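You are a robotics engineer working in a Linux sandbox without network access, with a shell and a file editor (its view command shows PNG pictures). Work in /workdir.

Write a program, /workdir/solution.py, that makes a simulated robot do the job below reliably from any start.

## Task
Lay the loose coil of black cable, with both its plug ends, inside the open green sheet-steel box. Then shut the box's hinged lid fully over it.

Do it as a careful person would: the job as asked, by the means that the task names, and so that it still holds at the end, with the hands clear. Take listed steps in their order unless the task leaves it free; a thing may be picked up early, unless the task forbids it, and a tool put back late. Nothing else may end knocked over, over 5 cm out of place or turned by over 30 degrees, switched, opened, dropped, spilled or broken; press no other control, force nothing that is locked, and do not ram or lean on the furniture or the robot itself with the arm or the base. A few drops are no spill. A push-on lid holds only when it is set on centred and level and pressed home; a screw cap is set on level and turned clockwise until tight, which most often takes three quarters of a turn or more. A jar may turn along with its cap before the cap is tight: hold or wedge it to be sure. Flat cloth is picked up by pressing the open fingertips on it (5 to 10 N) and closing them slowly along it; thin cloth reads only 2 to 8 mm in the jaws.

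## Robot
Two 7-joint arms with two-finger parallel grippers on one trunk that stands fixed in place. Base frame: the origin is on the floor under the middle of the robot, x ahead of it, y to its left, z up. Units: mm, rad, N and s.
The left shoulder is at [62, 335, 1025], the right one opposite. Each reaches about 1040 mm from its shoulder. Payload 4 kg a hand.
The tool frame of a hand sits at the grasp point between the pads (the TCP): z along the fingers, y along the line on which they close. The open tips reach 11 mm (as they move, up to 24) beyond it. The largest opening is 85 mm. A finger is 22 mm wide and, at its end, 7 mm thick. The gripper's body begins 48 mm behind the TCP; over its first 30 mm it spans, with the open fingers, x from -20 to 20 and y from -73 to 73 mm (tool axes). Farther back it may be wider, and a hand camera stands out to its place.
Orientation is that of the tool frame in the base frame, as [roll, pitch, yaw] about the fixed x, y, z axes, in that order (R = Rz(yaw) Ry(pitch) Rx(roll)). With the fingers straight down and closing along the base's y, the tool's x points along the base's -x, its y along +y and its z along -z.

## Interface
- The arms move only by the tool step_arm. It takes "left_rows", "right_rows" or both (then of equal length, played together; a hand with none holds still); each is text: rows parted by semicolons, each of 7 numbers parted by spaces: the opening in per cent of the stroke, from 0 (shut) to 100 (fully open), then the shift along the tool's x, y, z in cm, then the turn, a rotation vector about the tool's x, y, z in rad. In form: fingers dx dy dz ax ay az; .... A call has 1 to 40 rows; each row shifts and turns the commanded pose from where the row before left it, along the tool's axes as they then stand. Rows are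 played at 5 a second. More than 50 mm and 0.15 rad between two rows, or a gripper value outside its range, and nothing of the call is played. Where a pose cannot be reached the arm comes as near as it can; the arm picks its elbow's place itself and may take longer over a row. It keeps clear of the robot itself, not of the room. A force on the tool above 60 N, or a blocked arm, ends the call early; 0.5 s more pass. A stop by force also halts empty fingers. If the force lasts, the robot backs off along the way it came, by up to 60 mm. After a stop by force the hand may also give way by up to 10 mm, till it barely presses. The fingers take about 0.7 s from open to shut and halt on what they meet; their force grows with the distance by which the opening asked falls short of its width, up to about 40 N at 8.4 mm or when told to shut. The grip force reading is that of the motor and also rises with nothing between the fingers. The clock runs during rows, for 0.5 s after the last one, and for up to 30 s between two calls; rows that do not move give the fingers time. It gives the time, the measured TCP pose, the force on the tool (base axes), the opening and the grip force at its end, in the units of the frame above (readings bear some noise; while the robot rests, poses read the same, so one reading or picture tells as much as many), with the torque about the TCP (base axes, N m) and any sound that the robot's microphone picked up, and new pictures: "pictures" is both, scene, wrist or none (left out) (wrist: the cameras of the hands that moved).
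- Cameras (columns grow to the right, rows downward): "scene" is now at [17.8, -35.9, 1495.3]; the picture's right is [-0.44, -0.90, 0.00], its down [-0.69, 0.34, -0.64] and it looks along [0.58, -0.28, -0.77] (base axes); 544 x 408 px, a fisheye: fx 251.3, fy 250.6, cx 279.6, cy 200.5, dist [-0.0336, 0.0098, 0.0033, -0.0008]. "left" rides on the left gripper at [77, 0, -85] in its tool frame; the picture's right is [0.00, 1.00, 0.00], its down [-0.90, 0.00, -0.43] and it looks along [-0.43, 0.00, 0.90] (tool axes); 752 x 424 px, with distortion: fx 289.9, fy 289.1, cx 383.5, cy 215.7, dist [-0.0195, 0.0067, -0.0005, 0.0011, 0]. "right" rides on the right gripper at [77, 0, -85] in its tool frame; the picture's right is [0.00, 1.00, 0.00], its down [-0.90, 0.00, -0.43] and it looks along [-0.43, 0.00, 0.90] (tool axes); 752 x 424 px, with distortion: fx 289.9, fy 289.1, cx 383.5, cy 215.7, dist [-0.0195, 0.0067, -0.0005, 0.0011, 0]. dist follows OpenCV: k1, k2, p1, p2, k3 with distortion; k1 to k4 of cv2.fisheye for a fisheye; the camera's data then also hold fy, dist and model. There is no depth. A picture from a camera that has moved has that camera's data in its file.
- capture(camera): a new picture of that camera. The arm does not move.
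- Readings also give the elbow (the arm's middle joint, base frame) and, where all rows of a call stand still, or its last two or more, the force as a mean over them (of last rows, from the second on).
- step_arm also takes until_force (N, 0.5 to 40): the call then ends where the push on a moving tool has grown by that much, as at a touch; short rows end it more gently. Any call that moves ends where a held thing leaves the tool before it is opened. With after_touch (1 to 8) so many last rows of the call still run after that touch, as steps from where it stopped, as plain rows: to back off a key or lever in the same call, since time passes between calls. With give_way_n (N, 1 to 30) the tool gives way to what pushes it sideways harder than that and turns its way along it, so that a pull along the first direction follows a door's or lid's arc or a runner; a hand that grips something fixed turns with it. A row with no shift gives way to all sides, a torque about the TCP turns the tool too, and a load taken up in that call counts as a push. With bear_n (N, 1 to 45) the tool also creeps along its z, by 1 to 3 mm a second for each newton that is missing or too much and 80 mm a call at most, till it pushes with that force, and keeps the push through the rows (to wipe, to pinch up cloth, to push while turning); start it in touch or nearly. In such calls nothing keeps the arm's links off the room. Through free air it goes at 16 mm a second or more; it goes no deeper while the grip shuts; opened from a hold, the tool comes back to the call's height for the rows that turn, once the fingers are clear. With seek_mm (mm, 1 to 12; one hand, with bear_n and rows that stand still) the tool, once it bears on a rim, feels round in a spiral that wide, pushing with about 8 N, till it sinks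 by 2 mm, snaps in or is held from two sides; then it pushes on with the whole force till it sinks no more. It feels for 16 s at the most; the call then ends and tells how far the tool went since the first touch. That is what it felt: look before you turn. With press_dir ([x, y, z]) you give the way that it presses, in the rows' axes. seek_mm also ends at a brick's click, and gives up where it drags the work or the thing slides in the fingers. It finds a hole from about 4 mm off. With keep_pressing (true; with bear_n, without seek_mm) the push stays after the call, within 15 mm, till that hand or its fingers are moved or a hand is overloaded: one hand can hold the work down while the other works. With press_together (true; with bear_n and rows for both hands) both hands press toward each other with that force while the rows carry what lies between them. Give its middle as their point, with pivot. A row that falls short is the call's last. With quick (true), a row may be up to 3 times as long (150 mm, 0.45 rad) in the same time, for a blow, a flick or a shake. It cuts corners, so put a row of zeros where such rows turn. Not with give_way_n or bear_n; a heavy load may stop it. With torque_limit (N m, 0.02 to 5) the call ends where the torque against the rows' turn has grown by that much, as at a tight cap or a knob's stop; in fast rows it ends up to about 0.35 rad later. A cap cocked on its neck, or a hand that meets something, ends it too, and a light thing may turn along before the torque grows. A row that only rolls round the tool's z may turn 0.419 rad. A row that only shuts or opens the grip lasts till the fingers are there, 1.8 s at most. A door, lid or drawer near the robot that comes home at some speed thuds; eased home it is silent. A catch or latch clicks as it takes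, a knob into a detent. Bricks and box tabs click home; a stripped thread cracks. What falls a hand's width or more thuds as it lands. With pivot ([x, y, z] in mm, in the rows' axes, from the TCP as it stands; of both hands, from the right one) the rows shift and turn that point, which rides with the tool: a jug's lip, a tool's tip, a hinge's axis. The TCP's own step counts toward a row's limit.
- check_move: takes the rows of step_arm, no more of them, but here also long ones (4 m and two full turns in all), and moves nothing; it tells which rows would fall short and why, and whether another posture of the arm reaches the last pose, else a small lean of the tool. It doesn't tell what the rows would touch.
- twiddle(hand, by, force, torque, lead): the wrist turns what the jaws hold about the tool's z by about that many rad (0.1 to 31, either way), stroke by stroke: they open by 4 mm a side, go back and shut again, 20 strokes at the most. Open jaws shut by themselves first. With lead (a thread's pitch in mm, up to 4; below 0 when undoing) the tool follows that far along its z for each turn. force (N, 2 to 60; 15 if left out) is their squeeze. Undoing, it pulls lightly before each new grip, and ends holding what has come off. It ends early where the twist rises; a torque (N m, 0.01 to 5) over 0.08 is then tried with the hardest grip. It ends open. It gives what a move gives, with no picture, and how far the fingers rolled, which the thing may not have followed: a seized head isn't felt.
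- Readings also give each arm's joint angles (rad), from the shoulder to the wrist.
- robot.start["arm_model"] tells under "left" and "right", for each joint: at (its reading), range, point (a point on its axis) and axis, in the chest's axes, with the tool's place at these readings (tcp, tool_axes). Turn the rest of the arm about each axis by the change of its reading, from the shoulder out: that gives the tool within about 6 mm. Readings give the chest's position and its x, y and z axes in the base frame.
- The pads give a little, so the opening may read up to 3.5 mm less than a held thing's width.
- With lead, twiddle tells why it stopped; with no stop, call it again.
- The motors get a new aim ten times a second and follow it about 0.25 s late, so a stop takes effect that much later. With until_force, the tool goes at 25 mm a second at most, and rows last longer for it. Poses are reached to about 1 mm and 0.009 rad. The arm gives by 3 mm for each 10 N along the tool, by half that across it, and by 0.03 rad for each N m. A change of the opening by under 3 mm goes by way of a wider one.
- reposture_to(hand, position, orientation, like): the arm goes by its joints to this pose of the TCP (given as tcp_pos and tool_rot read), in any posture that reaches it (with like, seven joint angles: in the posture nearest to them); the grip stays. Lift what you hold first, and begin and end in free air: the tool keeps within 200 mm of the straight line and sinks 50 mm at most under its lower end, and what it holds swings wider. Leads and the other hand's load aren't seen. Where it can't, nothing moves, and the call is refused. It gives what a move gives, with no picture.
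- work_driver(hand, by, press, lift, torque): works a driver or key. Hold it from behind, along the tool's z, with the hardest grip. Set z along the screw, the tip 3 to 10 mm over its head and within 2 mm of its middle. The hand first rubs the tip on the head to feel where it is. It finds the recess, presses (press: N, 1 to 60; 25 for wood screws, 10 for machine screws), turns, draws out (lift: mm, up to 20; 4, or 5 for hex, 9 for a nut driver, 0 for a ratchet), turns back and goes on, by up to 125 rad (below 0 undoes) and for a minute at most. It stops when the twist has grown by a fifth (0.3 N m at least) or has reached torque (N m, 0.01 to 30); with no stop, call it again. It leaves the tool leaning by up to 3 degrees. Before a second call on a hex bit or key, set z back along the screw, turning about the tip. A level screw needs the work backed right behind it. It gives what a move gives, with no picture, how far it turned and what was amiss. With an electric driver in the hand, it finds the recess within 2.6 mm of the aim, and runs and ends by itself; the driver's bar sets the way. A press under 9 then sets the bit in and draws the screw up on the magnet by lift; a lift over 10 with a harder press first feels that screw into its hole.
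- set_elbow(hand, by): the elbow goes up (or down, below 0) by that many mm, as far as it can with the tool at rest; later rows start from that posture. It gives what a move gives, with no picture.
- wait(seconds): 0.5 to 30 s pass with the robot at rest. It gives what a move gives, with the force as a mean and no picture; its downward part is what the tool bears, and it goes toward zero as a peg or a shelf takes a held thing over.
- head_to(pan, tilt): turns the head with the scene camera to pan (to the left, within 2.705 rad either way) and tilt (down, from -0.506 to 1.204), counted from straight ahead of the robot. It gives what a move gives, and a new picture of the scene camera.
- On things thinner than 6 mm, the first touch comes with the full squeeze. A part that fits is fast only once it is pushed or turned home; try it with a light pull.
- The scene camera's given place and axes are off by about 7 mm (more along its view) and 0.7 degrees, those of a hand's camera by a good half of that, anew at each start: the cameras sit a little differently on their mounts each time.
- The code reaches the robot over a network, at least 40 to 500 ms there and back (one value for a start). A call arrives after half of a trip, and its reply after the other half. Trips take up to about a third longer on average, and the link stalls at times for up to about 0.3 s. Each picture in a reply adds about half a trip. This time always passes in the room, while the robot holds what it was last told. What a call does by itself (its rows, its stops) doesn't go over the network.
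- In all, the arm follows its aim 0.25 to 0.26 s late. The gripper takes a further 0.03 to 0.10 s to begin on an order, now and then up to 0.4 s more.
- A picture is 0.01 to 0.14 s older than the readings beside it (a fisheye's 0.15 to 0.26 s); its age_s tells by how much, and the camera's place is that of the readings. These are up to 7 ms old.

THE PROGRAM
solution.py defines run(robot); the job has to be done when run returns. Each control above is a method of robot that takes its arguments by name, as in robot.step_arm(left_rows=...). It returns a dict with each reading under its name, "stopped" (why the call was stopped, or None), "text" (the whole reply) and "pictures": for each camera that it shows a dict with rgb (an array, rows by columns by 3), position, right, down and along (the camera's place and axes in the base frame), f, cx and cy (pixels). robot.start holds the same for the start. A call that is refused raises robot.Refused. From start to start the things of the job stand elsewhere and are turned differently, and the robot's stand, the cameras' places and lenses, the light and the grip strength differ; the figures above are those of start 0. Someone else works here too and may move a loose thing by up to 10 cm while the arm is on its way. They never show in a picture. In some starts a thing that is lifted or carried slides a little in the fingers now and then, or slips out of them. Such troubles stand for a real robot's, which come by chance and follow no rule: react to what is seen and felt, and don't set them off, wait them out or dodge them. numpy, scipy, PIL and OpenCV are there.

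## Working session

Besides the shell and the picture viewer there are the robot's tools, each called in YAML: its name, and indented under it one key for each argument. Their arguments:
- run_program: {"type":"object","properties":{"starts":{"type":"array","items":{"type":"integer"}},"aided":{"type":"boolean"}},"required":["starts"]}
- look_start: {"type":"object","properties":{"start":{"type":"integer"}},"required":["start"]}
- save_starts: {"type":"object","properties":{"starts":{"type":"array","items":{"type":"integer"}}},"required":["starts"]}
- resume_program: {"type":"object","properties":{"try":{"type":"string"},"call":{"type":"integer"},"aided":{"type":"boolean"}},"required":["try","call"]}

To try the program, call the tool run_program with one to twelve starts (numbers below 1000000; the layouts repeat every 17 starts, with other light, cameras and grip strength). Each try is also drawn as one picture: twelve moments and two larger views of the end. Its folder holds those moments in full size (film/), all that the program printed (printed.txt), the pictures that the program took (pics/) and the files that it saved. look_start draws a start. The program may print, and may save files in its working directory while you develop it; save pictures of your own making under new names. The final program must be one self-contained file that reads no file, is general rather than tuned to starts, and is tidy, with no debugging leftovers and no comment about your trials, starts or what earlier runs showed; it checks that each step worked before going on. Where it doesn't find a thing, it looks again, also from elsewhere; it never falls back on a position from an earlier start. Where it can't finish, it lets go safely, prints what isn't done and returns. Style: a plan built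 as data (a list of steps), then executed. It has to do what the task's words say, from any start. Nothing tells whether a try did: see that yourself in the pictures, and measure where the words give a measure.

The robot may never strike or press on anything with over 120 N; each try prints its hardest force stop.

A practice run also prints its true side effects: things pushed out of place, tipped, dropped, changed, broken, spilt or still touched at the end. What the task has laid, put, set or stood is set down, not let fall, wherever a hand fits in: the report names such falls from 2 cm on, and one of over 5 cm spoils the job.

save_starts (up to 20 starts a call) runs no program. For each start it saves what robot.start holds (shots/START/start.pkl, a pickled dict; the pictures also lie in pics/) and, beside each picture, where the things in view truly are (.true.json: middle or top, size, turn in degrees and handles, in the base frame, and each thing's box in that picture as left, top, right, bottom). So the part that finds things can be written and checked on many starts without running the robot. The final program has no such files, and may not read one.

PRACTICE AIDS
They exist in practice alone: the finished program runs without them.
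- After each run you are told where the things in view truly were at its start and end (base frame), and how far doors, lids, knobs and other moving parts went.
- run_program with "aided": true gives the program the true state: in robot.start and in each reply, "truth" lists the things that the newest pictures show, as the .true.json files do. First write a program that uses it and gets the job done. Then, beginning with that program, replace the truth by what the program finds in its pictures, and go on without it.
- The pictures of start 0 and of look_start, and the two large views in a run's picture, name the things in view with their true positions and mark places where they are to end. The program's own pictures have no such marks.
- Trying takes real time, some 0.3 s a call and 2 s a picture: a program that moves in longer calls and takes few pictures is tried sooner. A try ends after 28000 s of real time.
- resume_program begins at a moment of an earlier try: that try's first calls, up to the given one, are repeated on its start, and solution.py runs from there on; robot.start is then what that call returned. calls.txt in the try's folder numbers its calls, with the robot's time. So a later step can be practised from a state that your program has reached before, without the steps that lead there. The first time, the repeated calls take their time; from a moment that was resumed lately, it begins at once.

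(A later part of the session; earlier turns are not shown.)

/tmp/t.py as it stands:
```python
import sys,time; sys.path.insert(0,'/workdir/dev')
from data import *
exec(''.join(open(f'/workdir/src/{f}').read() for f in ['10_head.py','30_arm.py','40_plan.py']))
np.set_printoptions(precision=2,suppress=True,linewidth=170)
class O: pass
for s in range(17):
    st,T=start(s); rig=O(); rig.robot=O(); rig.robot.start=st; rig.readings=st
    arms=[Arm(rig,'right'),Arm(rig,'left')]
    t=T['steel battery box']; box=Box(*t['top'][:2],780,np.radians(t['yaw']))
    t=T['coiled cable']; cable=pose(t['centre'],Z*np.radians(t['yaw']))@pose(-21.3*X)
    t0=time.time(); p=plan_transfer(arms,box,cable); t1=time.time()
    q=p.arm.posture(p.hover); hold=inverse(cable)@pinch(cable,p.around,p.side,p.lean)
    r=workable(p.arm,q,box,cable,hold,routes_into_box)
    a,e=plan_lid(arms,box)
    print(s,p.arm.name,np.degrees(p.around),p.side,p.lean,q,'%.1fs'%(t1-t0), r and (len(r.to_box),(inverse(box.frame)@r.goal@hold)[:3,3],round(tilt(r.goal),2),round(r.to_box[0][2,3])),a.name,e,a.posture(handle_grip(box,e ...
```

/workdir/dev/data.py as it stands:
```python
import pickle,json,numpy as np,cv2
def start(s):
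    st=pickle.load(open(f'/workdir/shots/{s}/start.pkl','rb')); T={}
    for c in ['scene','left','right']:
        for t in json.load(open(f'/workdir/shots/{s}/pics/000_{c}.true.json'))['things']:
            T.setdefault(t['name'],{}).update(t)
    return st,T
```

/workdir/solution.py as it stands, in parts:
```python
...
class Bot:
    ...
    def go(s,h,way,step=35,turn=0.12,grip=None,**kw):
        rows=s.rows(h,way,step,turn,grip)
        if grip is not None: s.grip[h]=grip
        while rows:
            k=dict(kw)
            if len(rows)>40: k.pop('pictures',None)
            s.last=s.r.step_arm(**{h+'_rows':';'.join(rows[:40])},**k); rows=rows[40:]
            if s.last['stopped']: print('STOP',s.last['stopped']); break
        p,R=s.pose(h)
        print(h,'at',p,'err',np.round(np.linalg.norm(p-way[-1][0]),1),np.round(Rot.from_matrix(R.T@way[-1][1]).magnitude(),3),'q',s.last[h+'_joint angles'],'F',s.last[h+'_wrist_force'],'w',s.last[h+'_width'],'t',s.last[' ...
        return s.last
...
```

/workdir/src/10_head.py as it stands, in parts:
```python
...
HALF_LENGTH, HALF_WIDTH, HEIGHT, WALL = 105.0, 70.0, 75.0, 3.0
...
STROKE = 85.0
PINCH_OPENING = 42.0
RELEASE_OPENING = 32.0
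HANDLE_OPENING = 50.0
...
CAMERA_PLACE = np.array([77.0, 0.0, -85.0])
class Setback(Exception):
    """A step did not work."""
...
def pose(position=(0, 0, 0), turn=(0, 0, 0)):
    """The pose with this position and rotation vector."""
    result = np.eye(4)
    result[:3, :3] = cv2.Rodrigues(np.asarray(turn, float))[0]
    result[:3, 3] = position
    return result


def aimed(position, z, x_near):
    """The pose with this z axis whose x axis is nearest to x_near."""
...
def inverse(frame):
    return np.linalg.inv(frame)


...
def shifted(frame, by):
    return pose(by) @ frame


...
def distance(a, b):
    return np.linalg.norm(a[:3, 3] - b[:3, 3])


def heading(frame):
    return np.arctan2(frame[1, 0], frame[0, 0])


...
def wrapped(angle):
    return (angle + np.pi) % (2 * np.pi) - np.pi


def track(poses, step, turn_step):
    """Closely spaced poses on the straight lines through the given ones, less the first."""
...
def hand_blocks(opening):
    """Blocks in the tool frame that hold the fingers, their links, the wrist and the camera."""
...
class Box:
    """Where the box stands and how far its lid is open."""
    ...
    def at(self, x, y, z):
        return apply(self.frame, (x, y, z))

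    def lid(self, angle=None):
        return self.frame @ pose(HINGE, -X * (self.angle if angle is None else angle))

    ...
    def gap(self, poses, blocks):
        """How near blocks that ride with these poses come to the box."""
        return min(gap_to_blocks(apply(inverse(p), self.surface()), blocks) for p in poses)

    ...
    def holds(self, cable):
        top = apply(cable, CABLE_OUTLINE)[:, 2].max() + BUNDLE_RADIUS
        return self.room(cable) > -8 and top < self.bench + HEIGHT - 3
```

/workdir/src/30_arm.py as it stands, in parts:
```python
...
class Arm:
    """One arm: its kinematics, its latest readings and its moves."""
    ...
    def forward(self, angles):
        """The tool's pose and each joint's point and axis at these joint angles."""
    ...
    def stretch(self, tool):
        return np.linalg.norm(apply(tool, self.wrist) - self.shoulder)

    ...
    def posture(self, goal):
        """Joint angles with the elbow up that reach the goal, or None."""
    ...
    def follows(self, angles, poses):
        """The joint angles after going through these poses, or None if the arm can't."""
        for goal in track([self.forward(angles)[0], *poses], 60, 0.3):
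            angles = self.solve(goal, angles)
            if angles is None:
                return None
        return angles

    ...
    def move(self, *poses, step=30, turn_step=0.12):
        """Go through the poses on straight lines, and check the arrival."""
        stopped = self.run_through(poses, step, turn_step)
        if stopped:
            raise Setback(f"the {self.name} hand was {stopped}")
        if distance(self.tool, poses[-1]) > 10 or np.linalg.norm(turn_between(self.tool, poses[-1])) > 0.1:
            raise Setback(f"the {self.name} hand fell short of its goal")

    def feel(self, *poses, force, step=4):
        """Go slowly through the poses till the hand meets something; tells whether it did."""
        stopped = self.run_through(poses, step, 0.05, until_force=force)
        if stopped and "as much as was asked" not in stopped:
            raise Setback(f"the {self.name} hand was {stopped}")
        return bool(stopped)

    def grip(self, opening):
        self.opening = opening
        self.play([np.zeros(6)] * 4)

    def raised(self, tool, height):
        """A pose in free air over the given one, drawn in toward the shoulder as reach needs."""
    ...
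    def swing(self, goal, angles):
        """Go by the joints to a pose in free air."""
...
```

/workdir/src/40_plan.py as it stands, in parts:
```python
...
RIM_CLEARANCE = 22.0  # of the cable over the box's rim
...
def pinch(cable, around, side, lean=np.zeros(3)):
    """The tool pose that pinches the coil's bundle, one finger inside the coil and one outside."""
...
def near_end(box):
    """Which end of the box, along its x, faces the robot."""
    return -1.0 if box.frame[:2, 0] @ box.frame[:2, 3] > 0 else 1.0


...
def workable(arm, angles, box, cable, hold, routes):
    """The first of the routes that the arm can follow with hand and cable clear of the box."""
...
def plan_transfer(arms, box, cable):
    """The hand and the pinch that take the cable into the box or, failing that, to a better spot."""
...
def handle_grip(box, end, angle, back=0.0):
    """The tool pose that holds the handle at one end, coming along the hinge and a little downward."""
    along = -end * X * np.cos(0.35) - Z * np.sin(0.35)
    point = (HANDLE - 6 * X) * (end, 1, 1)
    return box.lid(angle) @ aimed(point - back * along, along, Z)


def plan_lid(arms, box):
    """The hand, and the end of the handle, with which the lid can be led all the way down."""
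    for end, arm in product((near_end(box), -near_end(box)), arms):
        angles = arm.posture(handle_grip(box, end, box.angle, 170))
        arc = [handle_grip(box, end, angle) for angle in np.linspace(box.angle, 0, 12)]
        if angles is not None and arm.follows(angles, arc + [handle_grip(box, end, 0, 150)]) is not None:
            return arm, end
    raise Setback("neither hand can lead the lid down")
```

```bash
cd /workdir; python3 - <<'E'
p='src/40_plan.py'; s=open(p).read()
a=s.index('def plan_lid')
s=s[:a]+'''def off_the_lid(box, end):
    """The poses by which the hand leaves the handle of the shut lid."""
    return [handle_grip(box, end, 0, 45), shifted(handle_grip(box, end, 0, 75), 70 * Z)]


def plan_lid(arms, box):
    """The hand, and the end of the handle, with which the lid can be led all the way down."""
    for end, arm in product((near_end(box), -near_end(box)), arms):
        angles = arm.posture(handle_grip(box, end, box.angle, 160))
        arc = [handle_grip(box, end, angle) for angle in np.linspace(box.angle, 0, 12)]
        if angles is not None and arm.follows(angles, arc + off_the_lid(box, end)) is not None:
            return arm, end
    raise Setback("neither hand can lead the lid down")


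def vantage(target, bearing, reach, pitch):
    """The tool pose whose camera sees the target, clear of the fingers, from this side and distance."""
    side = np.cos(bearing) * X + np.sin(bearing) * Y
    camera = target + reach * (np.sin(pitch) * side + np.cos(pitch) * Z)
    lean = pitch - 0.25
    return aimed(camera, -np.sin(lean) * side - np.cos(lean) * Z, side) @ pose(-CAMERA_PLACE)


'''
open(p,'w').write(s)
E
cat > src/50_job.py <<'E'
# ---------------------------------------------------------------- the job

class Job:
    """What is known of the things, and the steps of the job."""

    def __init__(self, robot):
        self.robot = robot
        self.readings = dict(robot.start)
        self.arms = [Arm(self, "right"), Arm(self, "left")]
        self.camera_shift = {}
        self.views = []
        self.box = self.cable = None
        self.arm = self.arms[0]
        self.transfer = self.route = self.hold = self.lid_end = None

    # ---- means

    def call(self, control, **arguments):
        try:
            reply = getattr(self.robot, control)(**arguments)
        except self.robot.Refused as why:
            raise Setback(f"{control} was refused: {why}") from why
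        self.readings.update(reply)
        return reply

    def look(self, camera):
        view = View(self.call("capture", camera=camera)["pictures"][camera])
        view.truth = self.readings.get("truth")
        return view

    def rise(self, arm):
        """Take the hand up into free air."""
        height = self.box.bench + 340
        straight_up = [shifted(arm.tool, Z * by) for by in range(0, int(height - arm.tool[2, 3]), 10)]
        reachable = [tool for tool in straight_up if arm.stretch(tool) < arm.STRETCH - 8]
        goal = arm.raised(arm.tool, height)
        if distance(arm.tool, goal) > 15:
            arm.move(*reachable[-1:], goal)

    def park(self, arm):
        """Swing the arm out to its own side."""
        bearing = 0.5 * np.sign(arm.shoulder[1]) * arm.axes[0, 2]
        angles = np.array([bearing, 0.1, 0, 1.45, 0, 1.59, np.clip(arm.angles[6], -2.7, 2.7)])
        goal = arm.forward(angles)[0]
        if distance(arm.tool, goal) > 40:
            self.rise(arm)
            arm.swing(goal, angles)

    def travel(self, arm, goal, opening):
        """Bring an empty hand to a pose, with the other one out of its way."""
        for other in self.arms:
            if other is not arm:
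                self.park(other)
        self.arm = arm
        angles, straight = arm.posture(goal), arm.follows(arm.angles, [goal])
        if angles is None:
            raise Setback(f"the {arm.name} hand can't reach there")
        near_or_high = distance(arm.tool, goal) < 150 or max(arm.tool[2, 3], goal[2, 3]) > self.box.bench + 190
        if (straight is None or np.abs(straight - angles).max() > 1.0 or not near_or_high
                or self.box.gap(track([arm.tool, goal], 30, 0.2), hand_blocks(STROKE)) < 15):
            self.rise(arm)
            ready = arm.raised(goal, self.box.bench + 340)
            ready_angles = arm.follows(angles, [ready])
            arm.swing(ready, angles if ready_angles is None else ready_angles)
        arm.opening = opening
        arm.move(goal)

    def look_at(self, target, reach, pitch, bearings):
        """A hand camera's view of the target from the first of these sides that can be had, or None."""
        arms = sorted(self.arms, key=lambda arm: arm is not self.arm)
        for arm, bearing in product(arms, bearings):
            goal = vantage(target, bearing, reach, pitch)
            if arm.posture(goal) is not None and self.box.gap([goal], hand_blocks(STROKE)) > 25:
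                self.travel(arm, goal, STROKE)
                return self.look(arm.name)
        return None

    def front_bearings(self):
        return heading(self.box.frame) - np.pi / 2 + np.array([0, -0.7, 0.7, -1.4, 1.4])

    def check_hold(self):
        if not 9 < self.arm.width < 24:
            raise Setback("the cable is not in the fingers")

    def let_go(self):
        """Set down or ease down whatever the hand holds, and draw the hand back."""
        arm = self.arm
        if self.hold is not None:
            self.cable = arm.tool @ inverse(self.hold)
            self.hold = None
            if arm.width > 6:
                arm.feel(shifted(arm.tool, Z * (self.box.bench + 15 - arm.tool[2, 3])), force=3)
                arm.grip(RELEASE_OPENING)
        if self.box is not None and arm.tool[2, 3] < self.box.bench + 60:
            arm.move(shifted(arm.tool, Z * (self.box.bench + 100 - arm.tool[2, 3])))

    # ---- steps

    def find_box(self):
        self.views = [self.look(camera) for camera in ("scene", "left", "right")]
        self.box = locate_box(self.views)
        view = self.look_at(self.box.at(0, 0, 60), 330, 0.45, self.front_bearings())
        self.box = fit_box(self.box, [view])
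        self.views.append(view)

    def find_cable(self):
        if not self.views:
            self.views = [self.look_at(self.cable[:3, 3], 320, 0.25, self.front_bearings())]
        self.cable, self.views = locate_cable(self.views, self.box) , []
        if self.cable is None:
            raise Setback("the cable is not to be seen")

    def reach_for_cable(self):
        self.transfer = plan = plan_transfer(self.arms, self.box, self.cable)
        self.travel(plan.arm, plan.hover, PINCH_OPENING)
        self.views = [self.look(plan.arm.name)]
        cable = locate_cable(self.views, self.box)
        if cable is None:
            self.views = []
            raise Setback("the cable is no longer there")
        if distance(cable, self.cable) > 25 or abs(wrapped(heading(cable) - heading(self.cable))) > 0.4:
            raise Setback("the cable lies elsewhere now")
        self.cable, self.views = cable, []

    def pinch_cable(self):
        arm, plan = self.arm, self.transfer
        tool = pinch(self.cable, plan.around, plan.side, plan.lean)
        arm.move(shifted(tool, 45 * Z), shifted(tool, 22 * Z))
        if arm.feel(shifted(tool, -9 * Z), force=4):
            if arm.tool[2, 3] > tool[2, 3] + 3:
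                raise Setback("a finger came down on something")
            arm.move(shifted(arm.tool, 2.6 * Z))
        arm.grip(0)
        self.hold = inverse(self.cable) @ arm.tool
        self.check_hold()

    def carry_cable(self):
        arm, box = self.arm, self.box
        for routes in (routes_into_box, routes_to_bench):
            self.route = route = workable(arm, arm.angles, box, self.cable, self.hold, routes)
            if route:
                break
        else:
            raise Setback("there is no clear way for the cable")
        arm.move(route.to_box[0] @ self.hold, step=15)
        self.check_hold()
        self.look(arm.name)
        if route.to_box[1:]:
            arm.move(*[p @ self.hold for p in route.to_box[1:]], step=20, turn_step=0.1)
            self.check_hold()
            self.look(arm.name)
        arm.move(*[p @ self.hold for p in route.over], step=20, turn_step=0.1)
        self.check_hold()
        self.look(arm.name)

    def set_cable_down(self):
        arm, goal = self.arm, self.route.goal @ self.hold
        if not arm.feel(shifted(goal, -8 * Z), force=3):
            raise Setback("the cable did not come to rest")
        self.check_hold()
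        if arm.tool[2, 3] > goal[2, 3] + 15:
            raise Setback("the cable came down on something")
        self.cable, self.hold = arm.tool @ inverse(self.hold), None
        arm.grip(RELEASE_OPENING)
        arm.move(shifted(goal, Z * (HEIGHT + RIM_CLEARANCE)))
        if not self.route.inside:
            raise Setback("the cable has only been brought nearer")

    def check_cable(self):
        view = self.look_at(self.box.at(0, -10, 10), 270, 0.25, self.front_bearings())
        self.box = fit_box(self.box, [view])
        self.cable = locate_cable([view], self.box)
        if not self.box.holds(self.cable):
            raise Setback("the cable is not all in the box")

    def take_handle(self):
        arm, end = plan_lid(self.arms, self.box)
        self.travel(arm, handle_grip(self.box, end, self.box.angle, 160), HANDLE_OPENING)
        self.box = fit_box(self.box, [self.look(arm.name)])
        arm.move(handle_grip(self.box, end, self.box.angle, 80))
        self.box = fit_box(self.box, [self.look(arm.name)])
        if arm.feel(handle_grip(self.box, end, self.box.angle), force=4):
            raise Setback("the hand met something on its way to the handle")
        arm.grip(0)
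        self.lid_end = end
        if not 4 < arm.width < 13:
            raise Setback("the handle is not in the fingers")

    def ease_lid_down(self):
        arm, box, end = self.arm, self.box, self.lid_end
        marks = np.linspace(box.angle, np.radians(5), 4)
        for start, stop in zip(marks, marks[1:]):
            arm.move(*[handle_grip(box, end, angle) for angle in np.linspace(start, stop, 13)[1:]])
            if not 4 < arm.width < 13:
                raise Setback("the handle left the fingers")
        arm.feel(*[handle_grip(box, end, angle) for angle in np.radians(np.arange(4.7, -5, -0.3))], force=5)
        arm.grip(RELEASE_OPENING)
        arm.move(*off_the_lid(box, end))
        self.lid_end = None

    def check_lid(self):
        self.box = fit_box(Box(*self.box.values[:4], 0), [self.look(self.arm.name)])
        if self.box.angle > 0.03:
            raise Setback("the lid is not shut")

    def clear_hands(self):
        for arm in self.arms:
            self.park(arm)


Step = namedtuple("Step", "what action back_to")

PLAN = [
    Step("find the box", Job.find_box, back_to=Job.find_box),
    Step("find the cable", Job.find_cable, back_to=Job.find_cable),
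    Step("reach for the cable", Job.reach_for_cable, back_to=Job.find_cable),
    Step("pinch the coil", Job.pinch_cable, back_to=Job.find_cable),
    Step("carry the cable over the box", Job.carry_cable, back_to=Job.find_cable),
    Step("set the cable down in the box", Job.set_cable_down, back_to=Job.find_cable),
    Step("see that the whole cable is inside", Job.check_cable, back_to=Job.find_cable),
    Step("take the lid by its handle", Job.take_handle, back_to=Job.take_handle),
    Step("ease the lid down", Job.ease_lid_down, back_to=Job.check_lid),
    Step("see that the lid is shut", Job.check_lid, back_to=Job.take_handle),
    Step("take the hands clear", Job.clear_hands, back_to=Job.clear_hands),
]
TRIES = 4  # for each step


def run(robot):
    job, failures, index = Job(robot), Counter(), 0
    actions = [step.action for step in PLAN]
    while index < len(PLAN):
        step = PLAN[index]
        try:
            step.action(job)
            index += 1
        except Setback as why:
            print(f"Could not {step.what}: {why}.")
            failures[index] += 1
            job.let_go()
            if failures[index] == TRIES:
                print("Not done: " + "; ".join(rest.what for rest in PLAN[index:]) + ".")
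                return
            index = actions.index(step.back_to)
    print("The cable lies in the box and the lid is shut.")
E
cat > dev/aid.py <<'E'
# ---- development only: the true state stands in for perception
class View:
    def __init__(s,p): s.p=p
def _thing(views,name,key):
    for v in views[::-1]:
        for t in v.truth or []:
            if t['name']==name and key in t: return t
def locate_box(views):
    t=_thing(views,'steel battery box','top'); return Box(*t['top'][:2],780,np.radians(t['yaw']))
def fit_box(box,views):
    t=_thing(views,'steel battery box','centre') or _thing(views,'steel battery box','top'); l=_thing(views,'battery box lid','now')
    if not t: return box
    return Box(*(t.get('centre') or t['top'])[:2],780,np.radians(t['yaw']),np.radians(l['now']) if l else box.angle)
def locate_cable(views,box):
    t=_thing(views,'coiled cable','centre')
    if not t: return None
    if 12<t['tilt']<168: print('TILTED',t); return None
    return pose(t['centre'],Z*np.radians(t['yaw']))@pose(-21.3*X)
E
cat > dev/log.py <<'E'
# ---- development only: log every call, and keep pictures with their readings
import pickle as _pk
np.set_printoptions(precision=1,suppress=True,linewidth=200)
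_call=Job.call; _shots=[]
def _logged(self,control,**kw):
    import sys
    r=_call(self,control,**kw); R=self.readings
    f=sys._getframe(1); who=[]
    while f and f.f_code.co_name!='run': who.append(f.f_code.co_name); f=f.f_back
    h='left' if 'left_rows' in kw else 'right' if 'right_rows' in kw else kw.get('hand')
    self.n=getattr(self,'n',0)+1
    if h: print('%3d %6.1f %s %s %s w%.1f F%s q%s %s %s'%(self.n,R['t'],who[-1],h[0],R[h+'_tcp_pos'],R[h+'_width'],R[h+'_wrist_force'],np.array(R[h+'_joint angles']),(r['stopped'] or '').split(';')[0][:90],[l[:100] for l in r['text'].split('\n') if l.startswith('heard') or 'reach' in l] or ''))
    for c,p in r.get('pictures',{}).items():
        T={}
        for t in r.get('truth',[]):
            if t['name'] in('coiled cable','steel battery box','battery box lid'): T.setdefault(t['name'],{}).update(t)
        k=T.get('coiled cable'); b=T.get('steel battery box'); l=T.get('battery box lid')
        print('%3d        %s PIC %s'%(self.n,who[-1],c),k and (k['centre'],k['yaw'],k['tilt']),b and (b.get('centre') or b.get('top'),b['yaw']),l and l['now'])
        q=dict(p); q['png']=cv2.imencode('.png',q.pop('rgb'))[1]
        _shots.append(dict(n=self.n,step=who[-1],camera=c,pic=q,truth=T,hold=self.hold,box=None if self.box is None else self.box.values,readings={a:b for a,b in R.items() if a not in('pictures','truth','text','arm_model')}))
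    return r
Job.call=_logged
_run=run
def run(robot):
    try: _run(robot)
    finally: _pk.dump(_shots,open('shots.pkl','wb'))
E
cat src/10_head.py dev/aid.py src/30_arm.py src/40_plan.py src/50_job.py dev/log.py > solution.py; python3 /tmp/t.py
```

```text
0 right 180.0 -1 [ 0.  0. -0.] [ 0.76  0.99 -0.    0.8   0.    1.36 -1.55] 0.6s (6, array([30. , -0. , 28.5]), np.float64(0.0), 812) left -1.0 [-0.13  1.12 -0.01  1.63  1.24 -1.53 -2.19]
1 left 180.0 -1 [ 0. -0. -0.] [ 0.24  0.55  0.    1.68 -0.    0.91 -0.2 ] 0.7s (9, array([ 24.91, -10.15,  34.22]), np.float64(0.25), 812) left -1.0 [-0.22  1.09 -0.02  1.74  1.33 -1.57 -2.12]
2 right 180.0 1 [ 0.  0. -0.] [ 0.92  0.8   0.    1.19 -0.    1.15 -1.97] 1.2s (6, array([-30. ,   0. ,  28.5]), np.float64(0.0), 812) left -1.0 [-0.22  1.09 -0.02  1.74  1.33 -1.57 -2.12]
3 right 180.0 1 [ 0.  0. -0.] [ 0.83  0.68  0.    1.44 -0.    1.03  0.09] 0.8s (11, array([-30. ,  -0. ,  28.5]), np.float64(0.0), 812) left -1.0 [-0.27  1.13 -0.02  1.58  1.38 -1.56 -2.24]
4 left 180.0 1 [ 0. -0. -0.] [ 0.74  0.42  0.    1.92 -0.    0.8   1.1 ] 0.8s (4, array([-30. ,  -0. ,  28.5]), np.float64(0.0), 812) left -1.0 [-0.34  1.08 -0.05  1.83  1.43 -1.58 -2.05]
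5 right 180.0 -1 [ 0.  0. -0.] [ 0.72  1.09  0.02  0.57 -0.02  1.48 -2.75] 0.8s (3, array([30. ,  0. , 28.5]), np.float64(0.0), 812) left -1.0 [-0.22  1.09 -0.02  1.74  1.33 -1.57 -2.12]
6 right 180.0 1 [ 0.  0. -0.] [ 0.82  0.53 -0.    1.72  0.    0.89 -1.36] 0.5s (7, array([-30. ,  -0. ,  28.5]), np.float64(0.0), 812) left -1.0 [-0.13  1.12 -0.01  1.63  1.24 -1.53 -2.19]
7 right 180.0 1 [ 0.  0. -0.] [ 0.97  1.14  0.    0.46 -0.    1.54 -0.13] 0.5s (10, array([-30. ,  -0. ,  28.5]), np.float64(0.0), 812) left -1.0 [-0.34  1.08 -0.05  1.83  1.43 -1.58 -2.05]
8 right 180.0 -1 [ 0.  0. -0.] [ 0.65  0.62  0.06  1.56 -0.04  0.97 -2.9 ] 0.8s (3, array([30. , -0. , 28.5]), np.float64(0.0), 812) left -1.0 [-0.18  1.07 -0.04  1.88  1.28 -1.57 -1.99]
9 right 155.0 1 [ 0.  0. -0.] [ 0.75  1.15  0.    0.44 -0.    1.55 -0.23] 0.8s (10, array([-29.96,  -9.77,  28.5 ]), np.float64(0.0), 812) left -1.0 [-0.27  1.13 -0.02  1.58  1.38 -1.56 -2.24]
10 right 180.0 1 [ 0.  0. -0.] [ 0.59  0.99 -0.    0.79  0.    1.36  0.08] 0.7s (10, array([-30. ,  -0. ,  28.5]), np.float64(0.0), 884) left -1.0 [-0.13  1.12 -0.01  1.63  1.24 -1.53 -2.19]
11 right 180.0 1 [ 0.  0. -0.] [ 0.69  1.01 -0.    0.74  0.    1.39 -1.94] 0.9s (5, array([-30. ,  -0. ,  28.5]), np.float64(0.0), 812) left -1.0 [-0.13  1.12 -0.01  1.63  1.24 -1.53 -2.19]
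12 right 180.0 -1 [ 0.  0. -0.] [ 0.71  0.89 -0.    1.01  0.    1.24  1.14] 2.0s (13, array([30. , -0. , 28.5]), np.float64(0.0), 812) left -1.0 [-0.27  1.13 -0.02  1.58  1.38 -1.56 -2.24]
13 right 180.0 -1 [ 0.  0. -0.] [ 0.88  0.68 -0.    1.44  0.    1.03 -0.09] 0.5s (10, array([30. , -0. , 28.5]), np.float64(0.0), 812) left -1.0 [-0.27  1.13 -0.02  1.58  1.38 -1.56 -2.24]
14 right 180.0 1 [ 0.  0. -0.] [ 0.75  1.1   0.    0.54 -0.    1.49  1.32] 0.7s (14, array([-30. ,  -0. ,  28.5]), np.float64(0.0), 812) left -1.0 [-0.19  1.16 -0.01  1.47  1.3  -1.52 -2.31]
15 right 180.0 1 [ 0.  0. -0.] [ 1.09  0.73  0.01  1.34 -0.01  1.08 -2.52] 0.8s (5, array([-30. ,  -0. ,  28.5]), np.float64(0.0), 812) left -1.0 [-0.27  1.13 -0.02  1.58  1.38 -1.56 -2.24]
16 right 180.0 -1 [ 0.  0. -0.] [ 0.79  0.64 -0.    1.51  0.    0.99 -0.16] 0.6s (10, array([30. ,  0. , 28.5]), np.float64(0.0), 812) left -1.0 [-0.22  1.09 -0.02  1.74  1.33 -1.57 -2.12]
```

```bash
cd /workdir; ls; ls src dev runs; cat src/10_head.py; cat src/30_arm.py
```

```text
dev
pics
runs
shots
solution.py
src
start0
truth.py
dev:
aid.py
base.py
cam.py
data.py
explore1.py
explore2.py
explore3.py
explore4.py
kin.py
log.py
mont.py

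runs:
002_start0
003_start0
004_start0
004_start1
005_start0

src:
10_head.py
30_arm.py
40_plan.py
50_job.py
"""Lay the coiled cable in the green steel box, then shut the box's lid.

Units are mm, rad and N. A pose is a 4 x 4 matrix in the base frame.
Box frame: origin under its middle, x along it, y toward the hinge, z up.
Lid frame: origin on the hinge, the box's axes when shut.
Cable frame: origin in the middle of the coil, x toward the plugs, z across the coil.
"""
from collections import Counter, namedtuple
from itertools import product

import cv2
import numpy as np
from scipy.ndimage import map_coordinates
from scipy.optimize import least_squares, minimize
from scipy.spatial.transform import Rotation

X, Y, Z = np.eye(3)

# The box and its lid.
HALF_LENGTH, HALF_WIDTH, HEIGHT, WALL = 105.0, 70.0, 75.0, 3.0
HINGE = np.array([0.0, 72.0, 76.0])
LID_OPEN = np.radians(105)
LID_DEPTH = 142.0
HANDLE = np.array([40.0, -117.0, 29.0])  # an end of the handle's bar, in the lid frame

# The cable.
COIL_RADIUS, BUNDLE_RADIUS = 27.5, 7.0
PLUG_START, PLUG_END, PLUG_SIDE = 53.0, 88.0, 12.0

# The hands.
STROKE = 85.0
PINCH_OPENING = 42.0
RELEASE_OPENING = 32.0
HANDLE_OPENING = 50.0
TIP_REACH = 24.5  # of nearly shut fingers, beyond the TCP
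CAMERA_PLACE = np.array([77.0, 0.0, -85.0])


class Setback(Exception):
    """A step did not work."""


# ---------------------------------------------------------------- geometry

def unit(v):
    return v / (np.linalg.norm(v, axis=-1, keepdims=True) + 1e-9)


def pose(position=(0, 0, 0), turn=(0, 0, 0)):
    """The pose with this position and rotation vector."""
    result = np.eye(4)
    result[:3, :3] = cv2.Rodrigues(np.asarray(turn, float))[0]
    result[:3, 3] = position
    return result


def aimed(position, z, x_near):
    """The pose with this z axis whose x axis is nearest to x_near."""
    z = unit(np.asarray(z, float))
    x = unit(x_near - z * (x_near @ z))
    result = pose(position)
    result[:3, :3] = np.column_stack([x, np.cross(z, x), z])
    return result


def inverse(frame):
    return np.linalg.inv(frame)


def apply(frame, points):
    return np.asarray(points, float) @ frame[:3, :3].T + frame[:3, 3]


def shifted(frame, by):
    return pose(by) @ frame


def turned(frame, turn, about):
    """The frame, turned by a rotation vector of the base frame about a point."""
    return pose(about, turn) @ shifted(frame, -about)


def turn_between(a, b):
    """The rotation vector from a to b, in a's axes."""
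    return Rotation.from_matrix(a[:3, :3].T @ b[:3, :3]).as_rotvec()


def distance(a, b):
    return np.linalg.norm(a[:3, 3] - b[:3, 3])


def heading(frame):
    return np.arctan2(frame[1, 0], frame[0, 0])


def tilt(frame):
    return np.arccos(min(1.0, abs(frame[2, 2])))


def wrapped(angle):
    return (angle + np.pi) % (2 * np.pi) - np.pi


def track(poses, step, turn_step):
    """Closely spaced poses on the straight lines through the given ones, less the first."""
    result = []
    for a, b in zip(poses, poses[1:]):
        turn = turn_between(a, b)
        count = int(np.ceil(max(distance(a, b) / step, np.linalg.norm(turn) / turn_step, 1)))
        for share in np.arange(1, count + 1) / count:
            result.append(shifted(a @ pose(turn=turn * share), (b[:3, 3] - a[:3, 3]) * share))
    return result


def line(a, b, step):
    a, b = np.asarray(a, float), np.asarray(b, float)
    return np.linspace(a, b, int(np.linalg.norm(b - a) / step) + 2)


def sheet(corner, side_a, side_b, step):
    return (line(corner, np.add(corner, side_a), step)[:, None]
            + line((0, 0, 0), side_b, step)).reshape(-1, 3)


def gap_to_blocks(points, blocks):
    """The least distance from the points to blocks given as (low corner, high corner)."""
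    outside = np.maximum(blocks[:, None, 0] - points, points - blocks[:, None, 1])
    return np.sqrt((np.maximum(outside, 0) ** 2).sum(-1).min())


# ---------------------------------------------------------------- the shapes of things

def hand_blocks(opening):
    """Blocks in the tool frame that hold the fingers, their links, the wrist and the camera."""
    half = opening / 2
    spans = [(11, half + 8, 6, TIP_REACH), (12, half + 17, -14, 6), (20, half + 32, -30, -14),
             (20, 50 + 0.55 * half, -52, -30), (20, 63 + half / 4, -78, -52),
             (42, 70, -115, -78), (48, 48, -350, -115)]
    camera = [(40, -60, -125), (98, 60, -74)]
    return np.array([[(-x, -y, back), (x, y, front)] for x, y, back, front in spans] + [camera], float)


CABLE_BLOCKS = np.array([[(-35, -19, -7), (PLUG_END, 19, 7)],
                         [(-19, -36, -7), (19, 36, 7)],
                         [(-29, -29, -7), (29, 29, 7)]], float)
CABLE_OUTLINE = np.array(
    [(35 * np.cos(a), 35 * np.sin(a), 0) for a in np.radians(np.arange(0, 360, 20))]
    + [(PLUG_END, -19, 0), (PLUG_END, 19, 0)])


class Box:
    """Where the box stands and how far its lid is open."""

    def __init__(self, x, y, z, yaw, angle=LID_OPEN):
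        self.values = np.array([x, y, z, yaw, angle], float)
        self.frame = pose((x, y, z), Z * yaw)
        self.bench, self.angle = z, angle
        self._surface = None

    def at(self, x, y, z):
        return apply(self.frame, (x, y, z))

    def lid(self, angle=None):
        return self.frame @ pose(HINGE, -X * (self.angle if angle is None else angle))

    def surface(self):
        """Points all over the walls, the lid and the handle."""
        if self._surface is None:
            a, b, up = HALF_LENGTH - WALL / 2, HALF_WIDTH - WALL / 2, Z * HEIGHT
            walls = [sheet((-a, s * b, 0), 2 * a * X, up, 9) for s in (-1, 1)]
            walls += [sheet((s * a, -b, 0), 2 * b * Y, up, 9) for s in (-1, 1)]
            lid = [sheet((-HALF_LENGTH, 0, 0), 2 * HALF_LENGTH * X, -LID_DEPTH * Y, 9),
                   line(HANDLE * (-1, 1, 1), HANDLE, 9)]
            self._surface = np.vstack([apply(self.frame, np.vstack(walls)),
                                       apply(self.lid(), np.vstack(lid))])
        return self._surface

    def gap(self, poses, blocks):
        """How near blocks that ride with these poses come to the box."""
        return min(gap_to_blocks(apply(inverse(p), self.surface()), blocks) for p in poses)

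    def room(self, cable):
        """How far the whole cable is inside the walls; below 0 where part of it is outside."""
        outline = apply(inverse(self.frame) @ cable, CABLE_OUTLINE)
        return np.min((HALF_LENGTH - WALL, HALF_WIDTH - WALL) - np.abs(outline[:, :2]))

    def holds(self, cable):
        top = apply(cable, CABLE_OUTLINE)[:, 2].max() + BUNDLE_RADIUS
        return self.room(cable) > -8 and top < self.bench + HEIGHT - 3


# ---------------------------------------------------------------- the arms

class Arm:
    """One arm: its kinematics, its latest readings and its moves."""

    JOINT_MARGIN = 0.15
    STRETCH = 728.0  # from the shoulder to the wrist, with the elbow still a little bent

    def __init__(self, rig, name):
        self.rig, self.name = rig, name
        start = rig.robot.start
        model = start["arm_model"][name]
        chest = pose(start["chest position"])
        chest[:3, :3] = np.transpose(start["chest axes"])
        self.model_angles = np.array(model["at"])
        self.low, self.high = np.transpose(model["range"])
        self.points = apply(chest, model["point"])
        self.axes = unit(np.array(model["axis"]) @ chest[:3, :3].T)
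        tool_x, _, tool_z = np.array(model["tool_axes"])
        self.model_tool = chest @ aimed(model["tcp"], tool_z, tool_x)
        self.shoulder = self.points[1]
        self.wrist = apply(inverse(self.model_tool), self.points[5])
        self.opening = STROKE

    def reading(self, what):
        return np.array(self.rig.readings[f"{self.name}_{what}"], float)

    @property
    def tool(self):
        turn = Rotation.from_euler("xyz", self.reading("tool_rot")).as_rotvec()
        return pose(self.reading("tcp_pos"), turn)

    @property
    def angles(self):
        return self.reading("joint angles")

    @property
    def width(self):
        return float(self.reading("width"))

    def forward(self, angles):
        """The tool's pose and each joint's point and axis at these joint angles."""
        frame, points, axes = np.eye(4), [], []
        for point, axis, turn in zip(self.points, self.axes, angles - self.model_angles):
            points.append(apply(frame, point))
            axes.append(frame[:3, :3] @ axis)
            joint = pose(point, axis * turn)
            joint[:3, 3] -= joint[:3, :3] @ point
            frame = frame @ joint
        return frame @ self.model_tool, np.array(points), np.array(axes)

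    def stretch(self, tool):
        return np.linalg.norm(apply(tool, self.wrist) - self.shoulder)

    def solve(self, goal, angles):
        """Joint angles near the given ones that reach the goal, or None.

        The freedom of the elbow is used to keep the joints off their ends.
        """
        if self.stretch(goal) > self.STRETCH:
            return None
        for round_ in range(40):
            tool, points, axes = self.forward(angles)
            error = np.r_[(goal[:3, 3] - tool[:3, 3]) / 300, tool[:3, :3] @ turn_between(tool, goal)]
            if round_ and np.abs(error).max() < 2e-3:
                return angles if np.min(self.slack(angles)) > self.JOINT_MARGIN else None
            jacobian = np.vstack([np.cross(axes, tool[:3, 3] - points).T / 300, axes.T])
            ease = np.maximum(0, 0.6 - self.slack(angles)) * np.sign(self.low + self.high - 2 * angles)
            ease *= 0.5 * (round_ < 4)
            step = ease + jacobian.T @ np.linalg.solve(jacobian @ jacobian.T + 1e-3 * np.eye(6),
                                                       error - jacobian @ ease)
            angles = angles + step * min(1, 0.5 / (np.abs(step).max() + 1e-9))
        return None

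    def slack(self, angles):
        return np.minimum(angles - self.low, self.high - angles)

    def posture(self, goal):
        """Joint angles with the elbow up that reach the goal, or None."""
        reach = apply(goal, self.wrist) - self.shoulder
        bend = 2 * np.arccos(min(0.98, np.linalg.norm(reach) / 735))
        seed = np.array([np.arctan2(reach[1], reach[0]) * self.axes[0, 2],
                         np.arccos(unit(reach)[2]) - 0.42 * bend, 0, bend, 0, 0, 0])
        for joint, column in ((4, 2), (5, 2), (6, 0)):
            tool, _, axes = self.forward(seed)
            have = np.cross(axes[5], axes[4]) if joint == 4 else tool[:3, column]
            want = goal[:3, column] - axes[joint] * (axes[joint] @ goal[:3, column])
            seed[joint] = np.arctan2(np.cross(have, want) @ axes[joint], have @ want)
            if joint == 4:
                seed[joint] = wrapped(2 * seed[joint]) / 2
        return self.solve(goal, seed)

    def follows(self, angles, poses):
        """The joint angles after going through these poses, or None if the arm can't."""
        for goal in track([self.forward(angles)[0], *poses], 60, 0.3):
            angles = self.solve(goal, angles)
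            if angles is None:
                return None
        return angles

    def play(self, rows, **options):
        """Play rows, in as many calls as they take; tells why they were stopped, if they were."""
        for first in range(0, len(rows), 40):
            text = ";".join(" ".join(f"{v:.5f}" for v in (100 * self.opening / STROKE, *row))
                            for row in rows[first:first + 40])
            reply = self.rig.call("step_arm", **{f"{self.name}_rows": text}, **options)
            if reply["stopped"]:
                return reply["stopped"]
        return None

    def run_through(self, poses, step, turn_step, **options):
        way = [self.tool, *track([self.tool, *poses], step, turn_step)]
        return self.play([(*apply(inverse(a), b[:3, 3]) / 10, *turn_between(a, b))
                          for a, b in zip(way, way[1:])], **options)

    def move(self, *poses, step=30, turn_step=0.12):
        """Go through the poses on straight lines, and check the arrival."""
        stopped = self.run_through(poses, step, turn_step)
        if stopped:
            raise Setback(f"the {self.name} hand was {stopped}")
        if distance(self.tool, poses[-1]) > 10 or np.linalg.norm(turn_between(self.tool, poses[-1])) > 0.1:
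            raise Setback(f"the {self.name} hand fell short of its goal")

    def feel(self, *poses, force, step=4):
        """Go slowly through the poses till the hand meets something; tells whether it did."""
        stopped = self.run_through(poses, step, 0.05, until_force=force)
        if stopped and "as much as was asked" not in stopped:
            raise Setback(f"the {self.name} hand was {stopped}")
        return bool(stopped)

    def grip(self, opening):
        self.opening = opening
        self.play([np.zeros(6)] * 4)

    def raised(self, tool, height):
        """A pose in free air over the given one, drawn in toward the shoulder as reach needs."""
        tool = shifted(tool, Z * max(0, height - tool[2, 3]))
        inward = unit((self.shoulder - apply(tool, self.wrist)) * (1, 1, 0))
        for _ in range(40):
            if self.stretch(tool) < 670:
                break
            tool = shifted(tool, 10 * inward)
        return tool

    def swing(self, goal, angles):
        """Go by the joints to a pose in free air."""
        orientation = Rotation.from_matrix(goal[:3, :3]).as_euler("xyz")
        reply = self.rig.call("reposture_to", hand=self.name, position=goal[:3, 3].tolist(),
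                              orientation=orientation.tolist(), like=angles.tolist())
        if reply["stopped"] or distance(self.tool, goal) > 15:
            raise Setback(f"the {self.name} arm did not reach its new posture")
```

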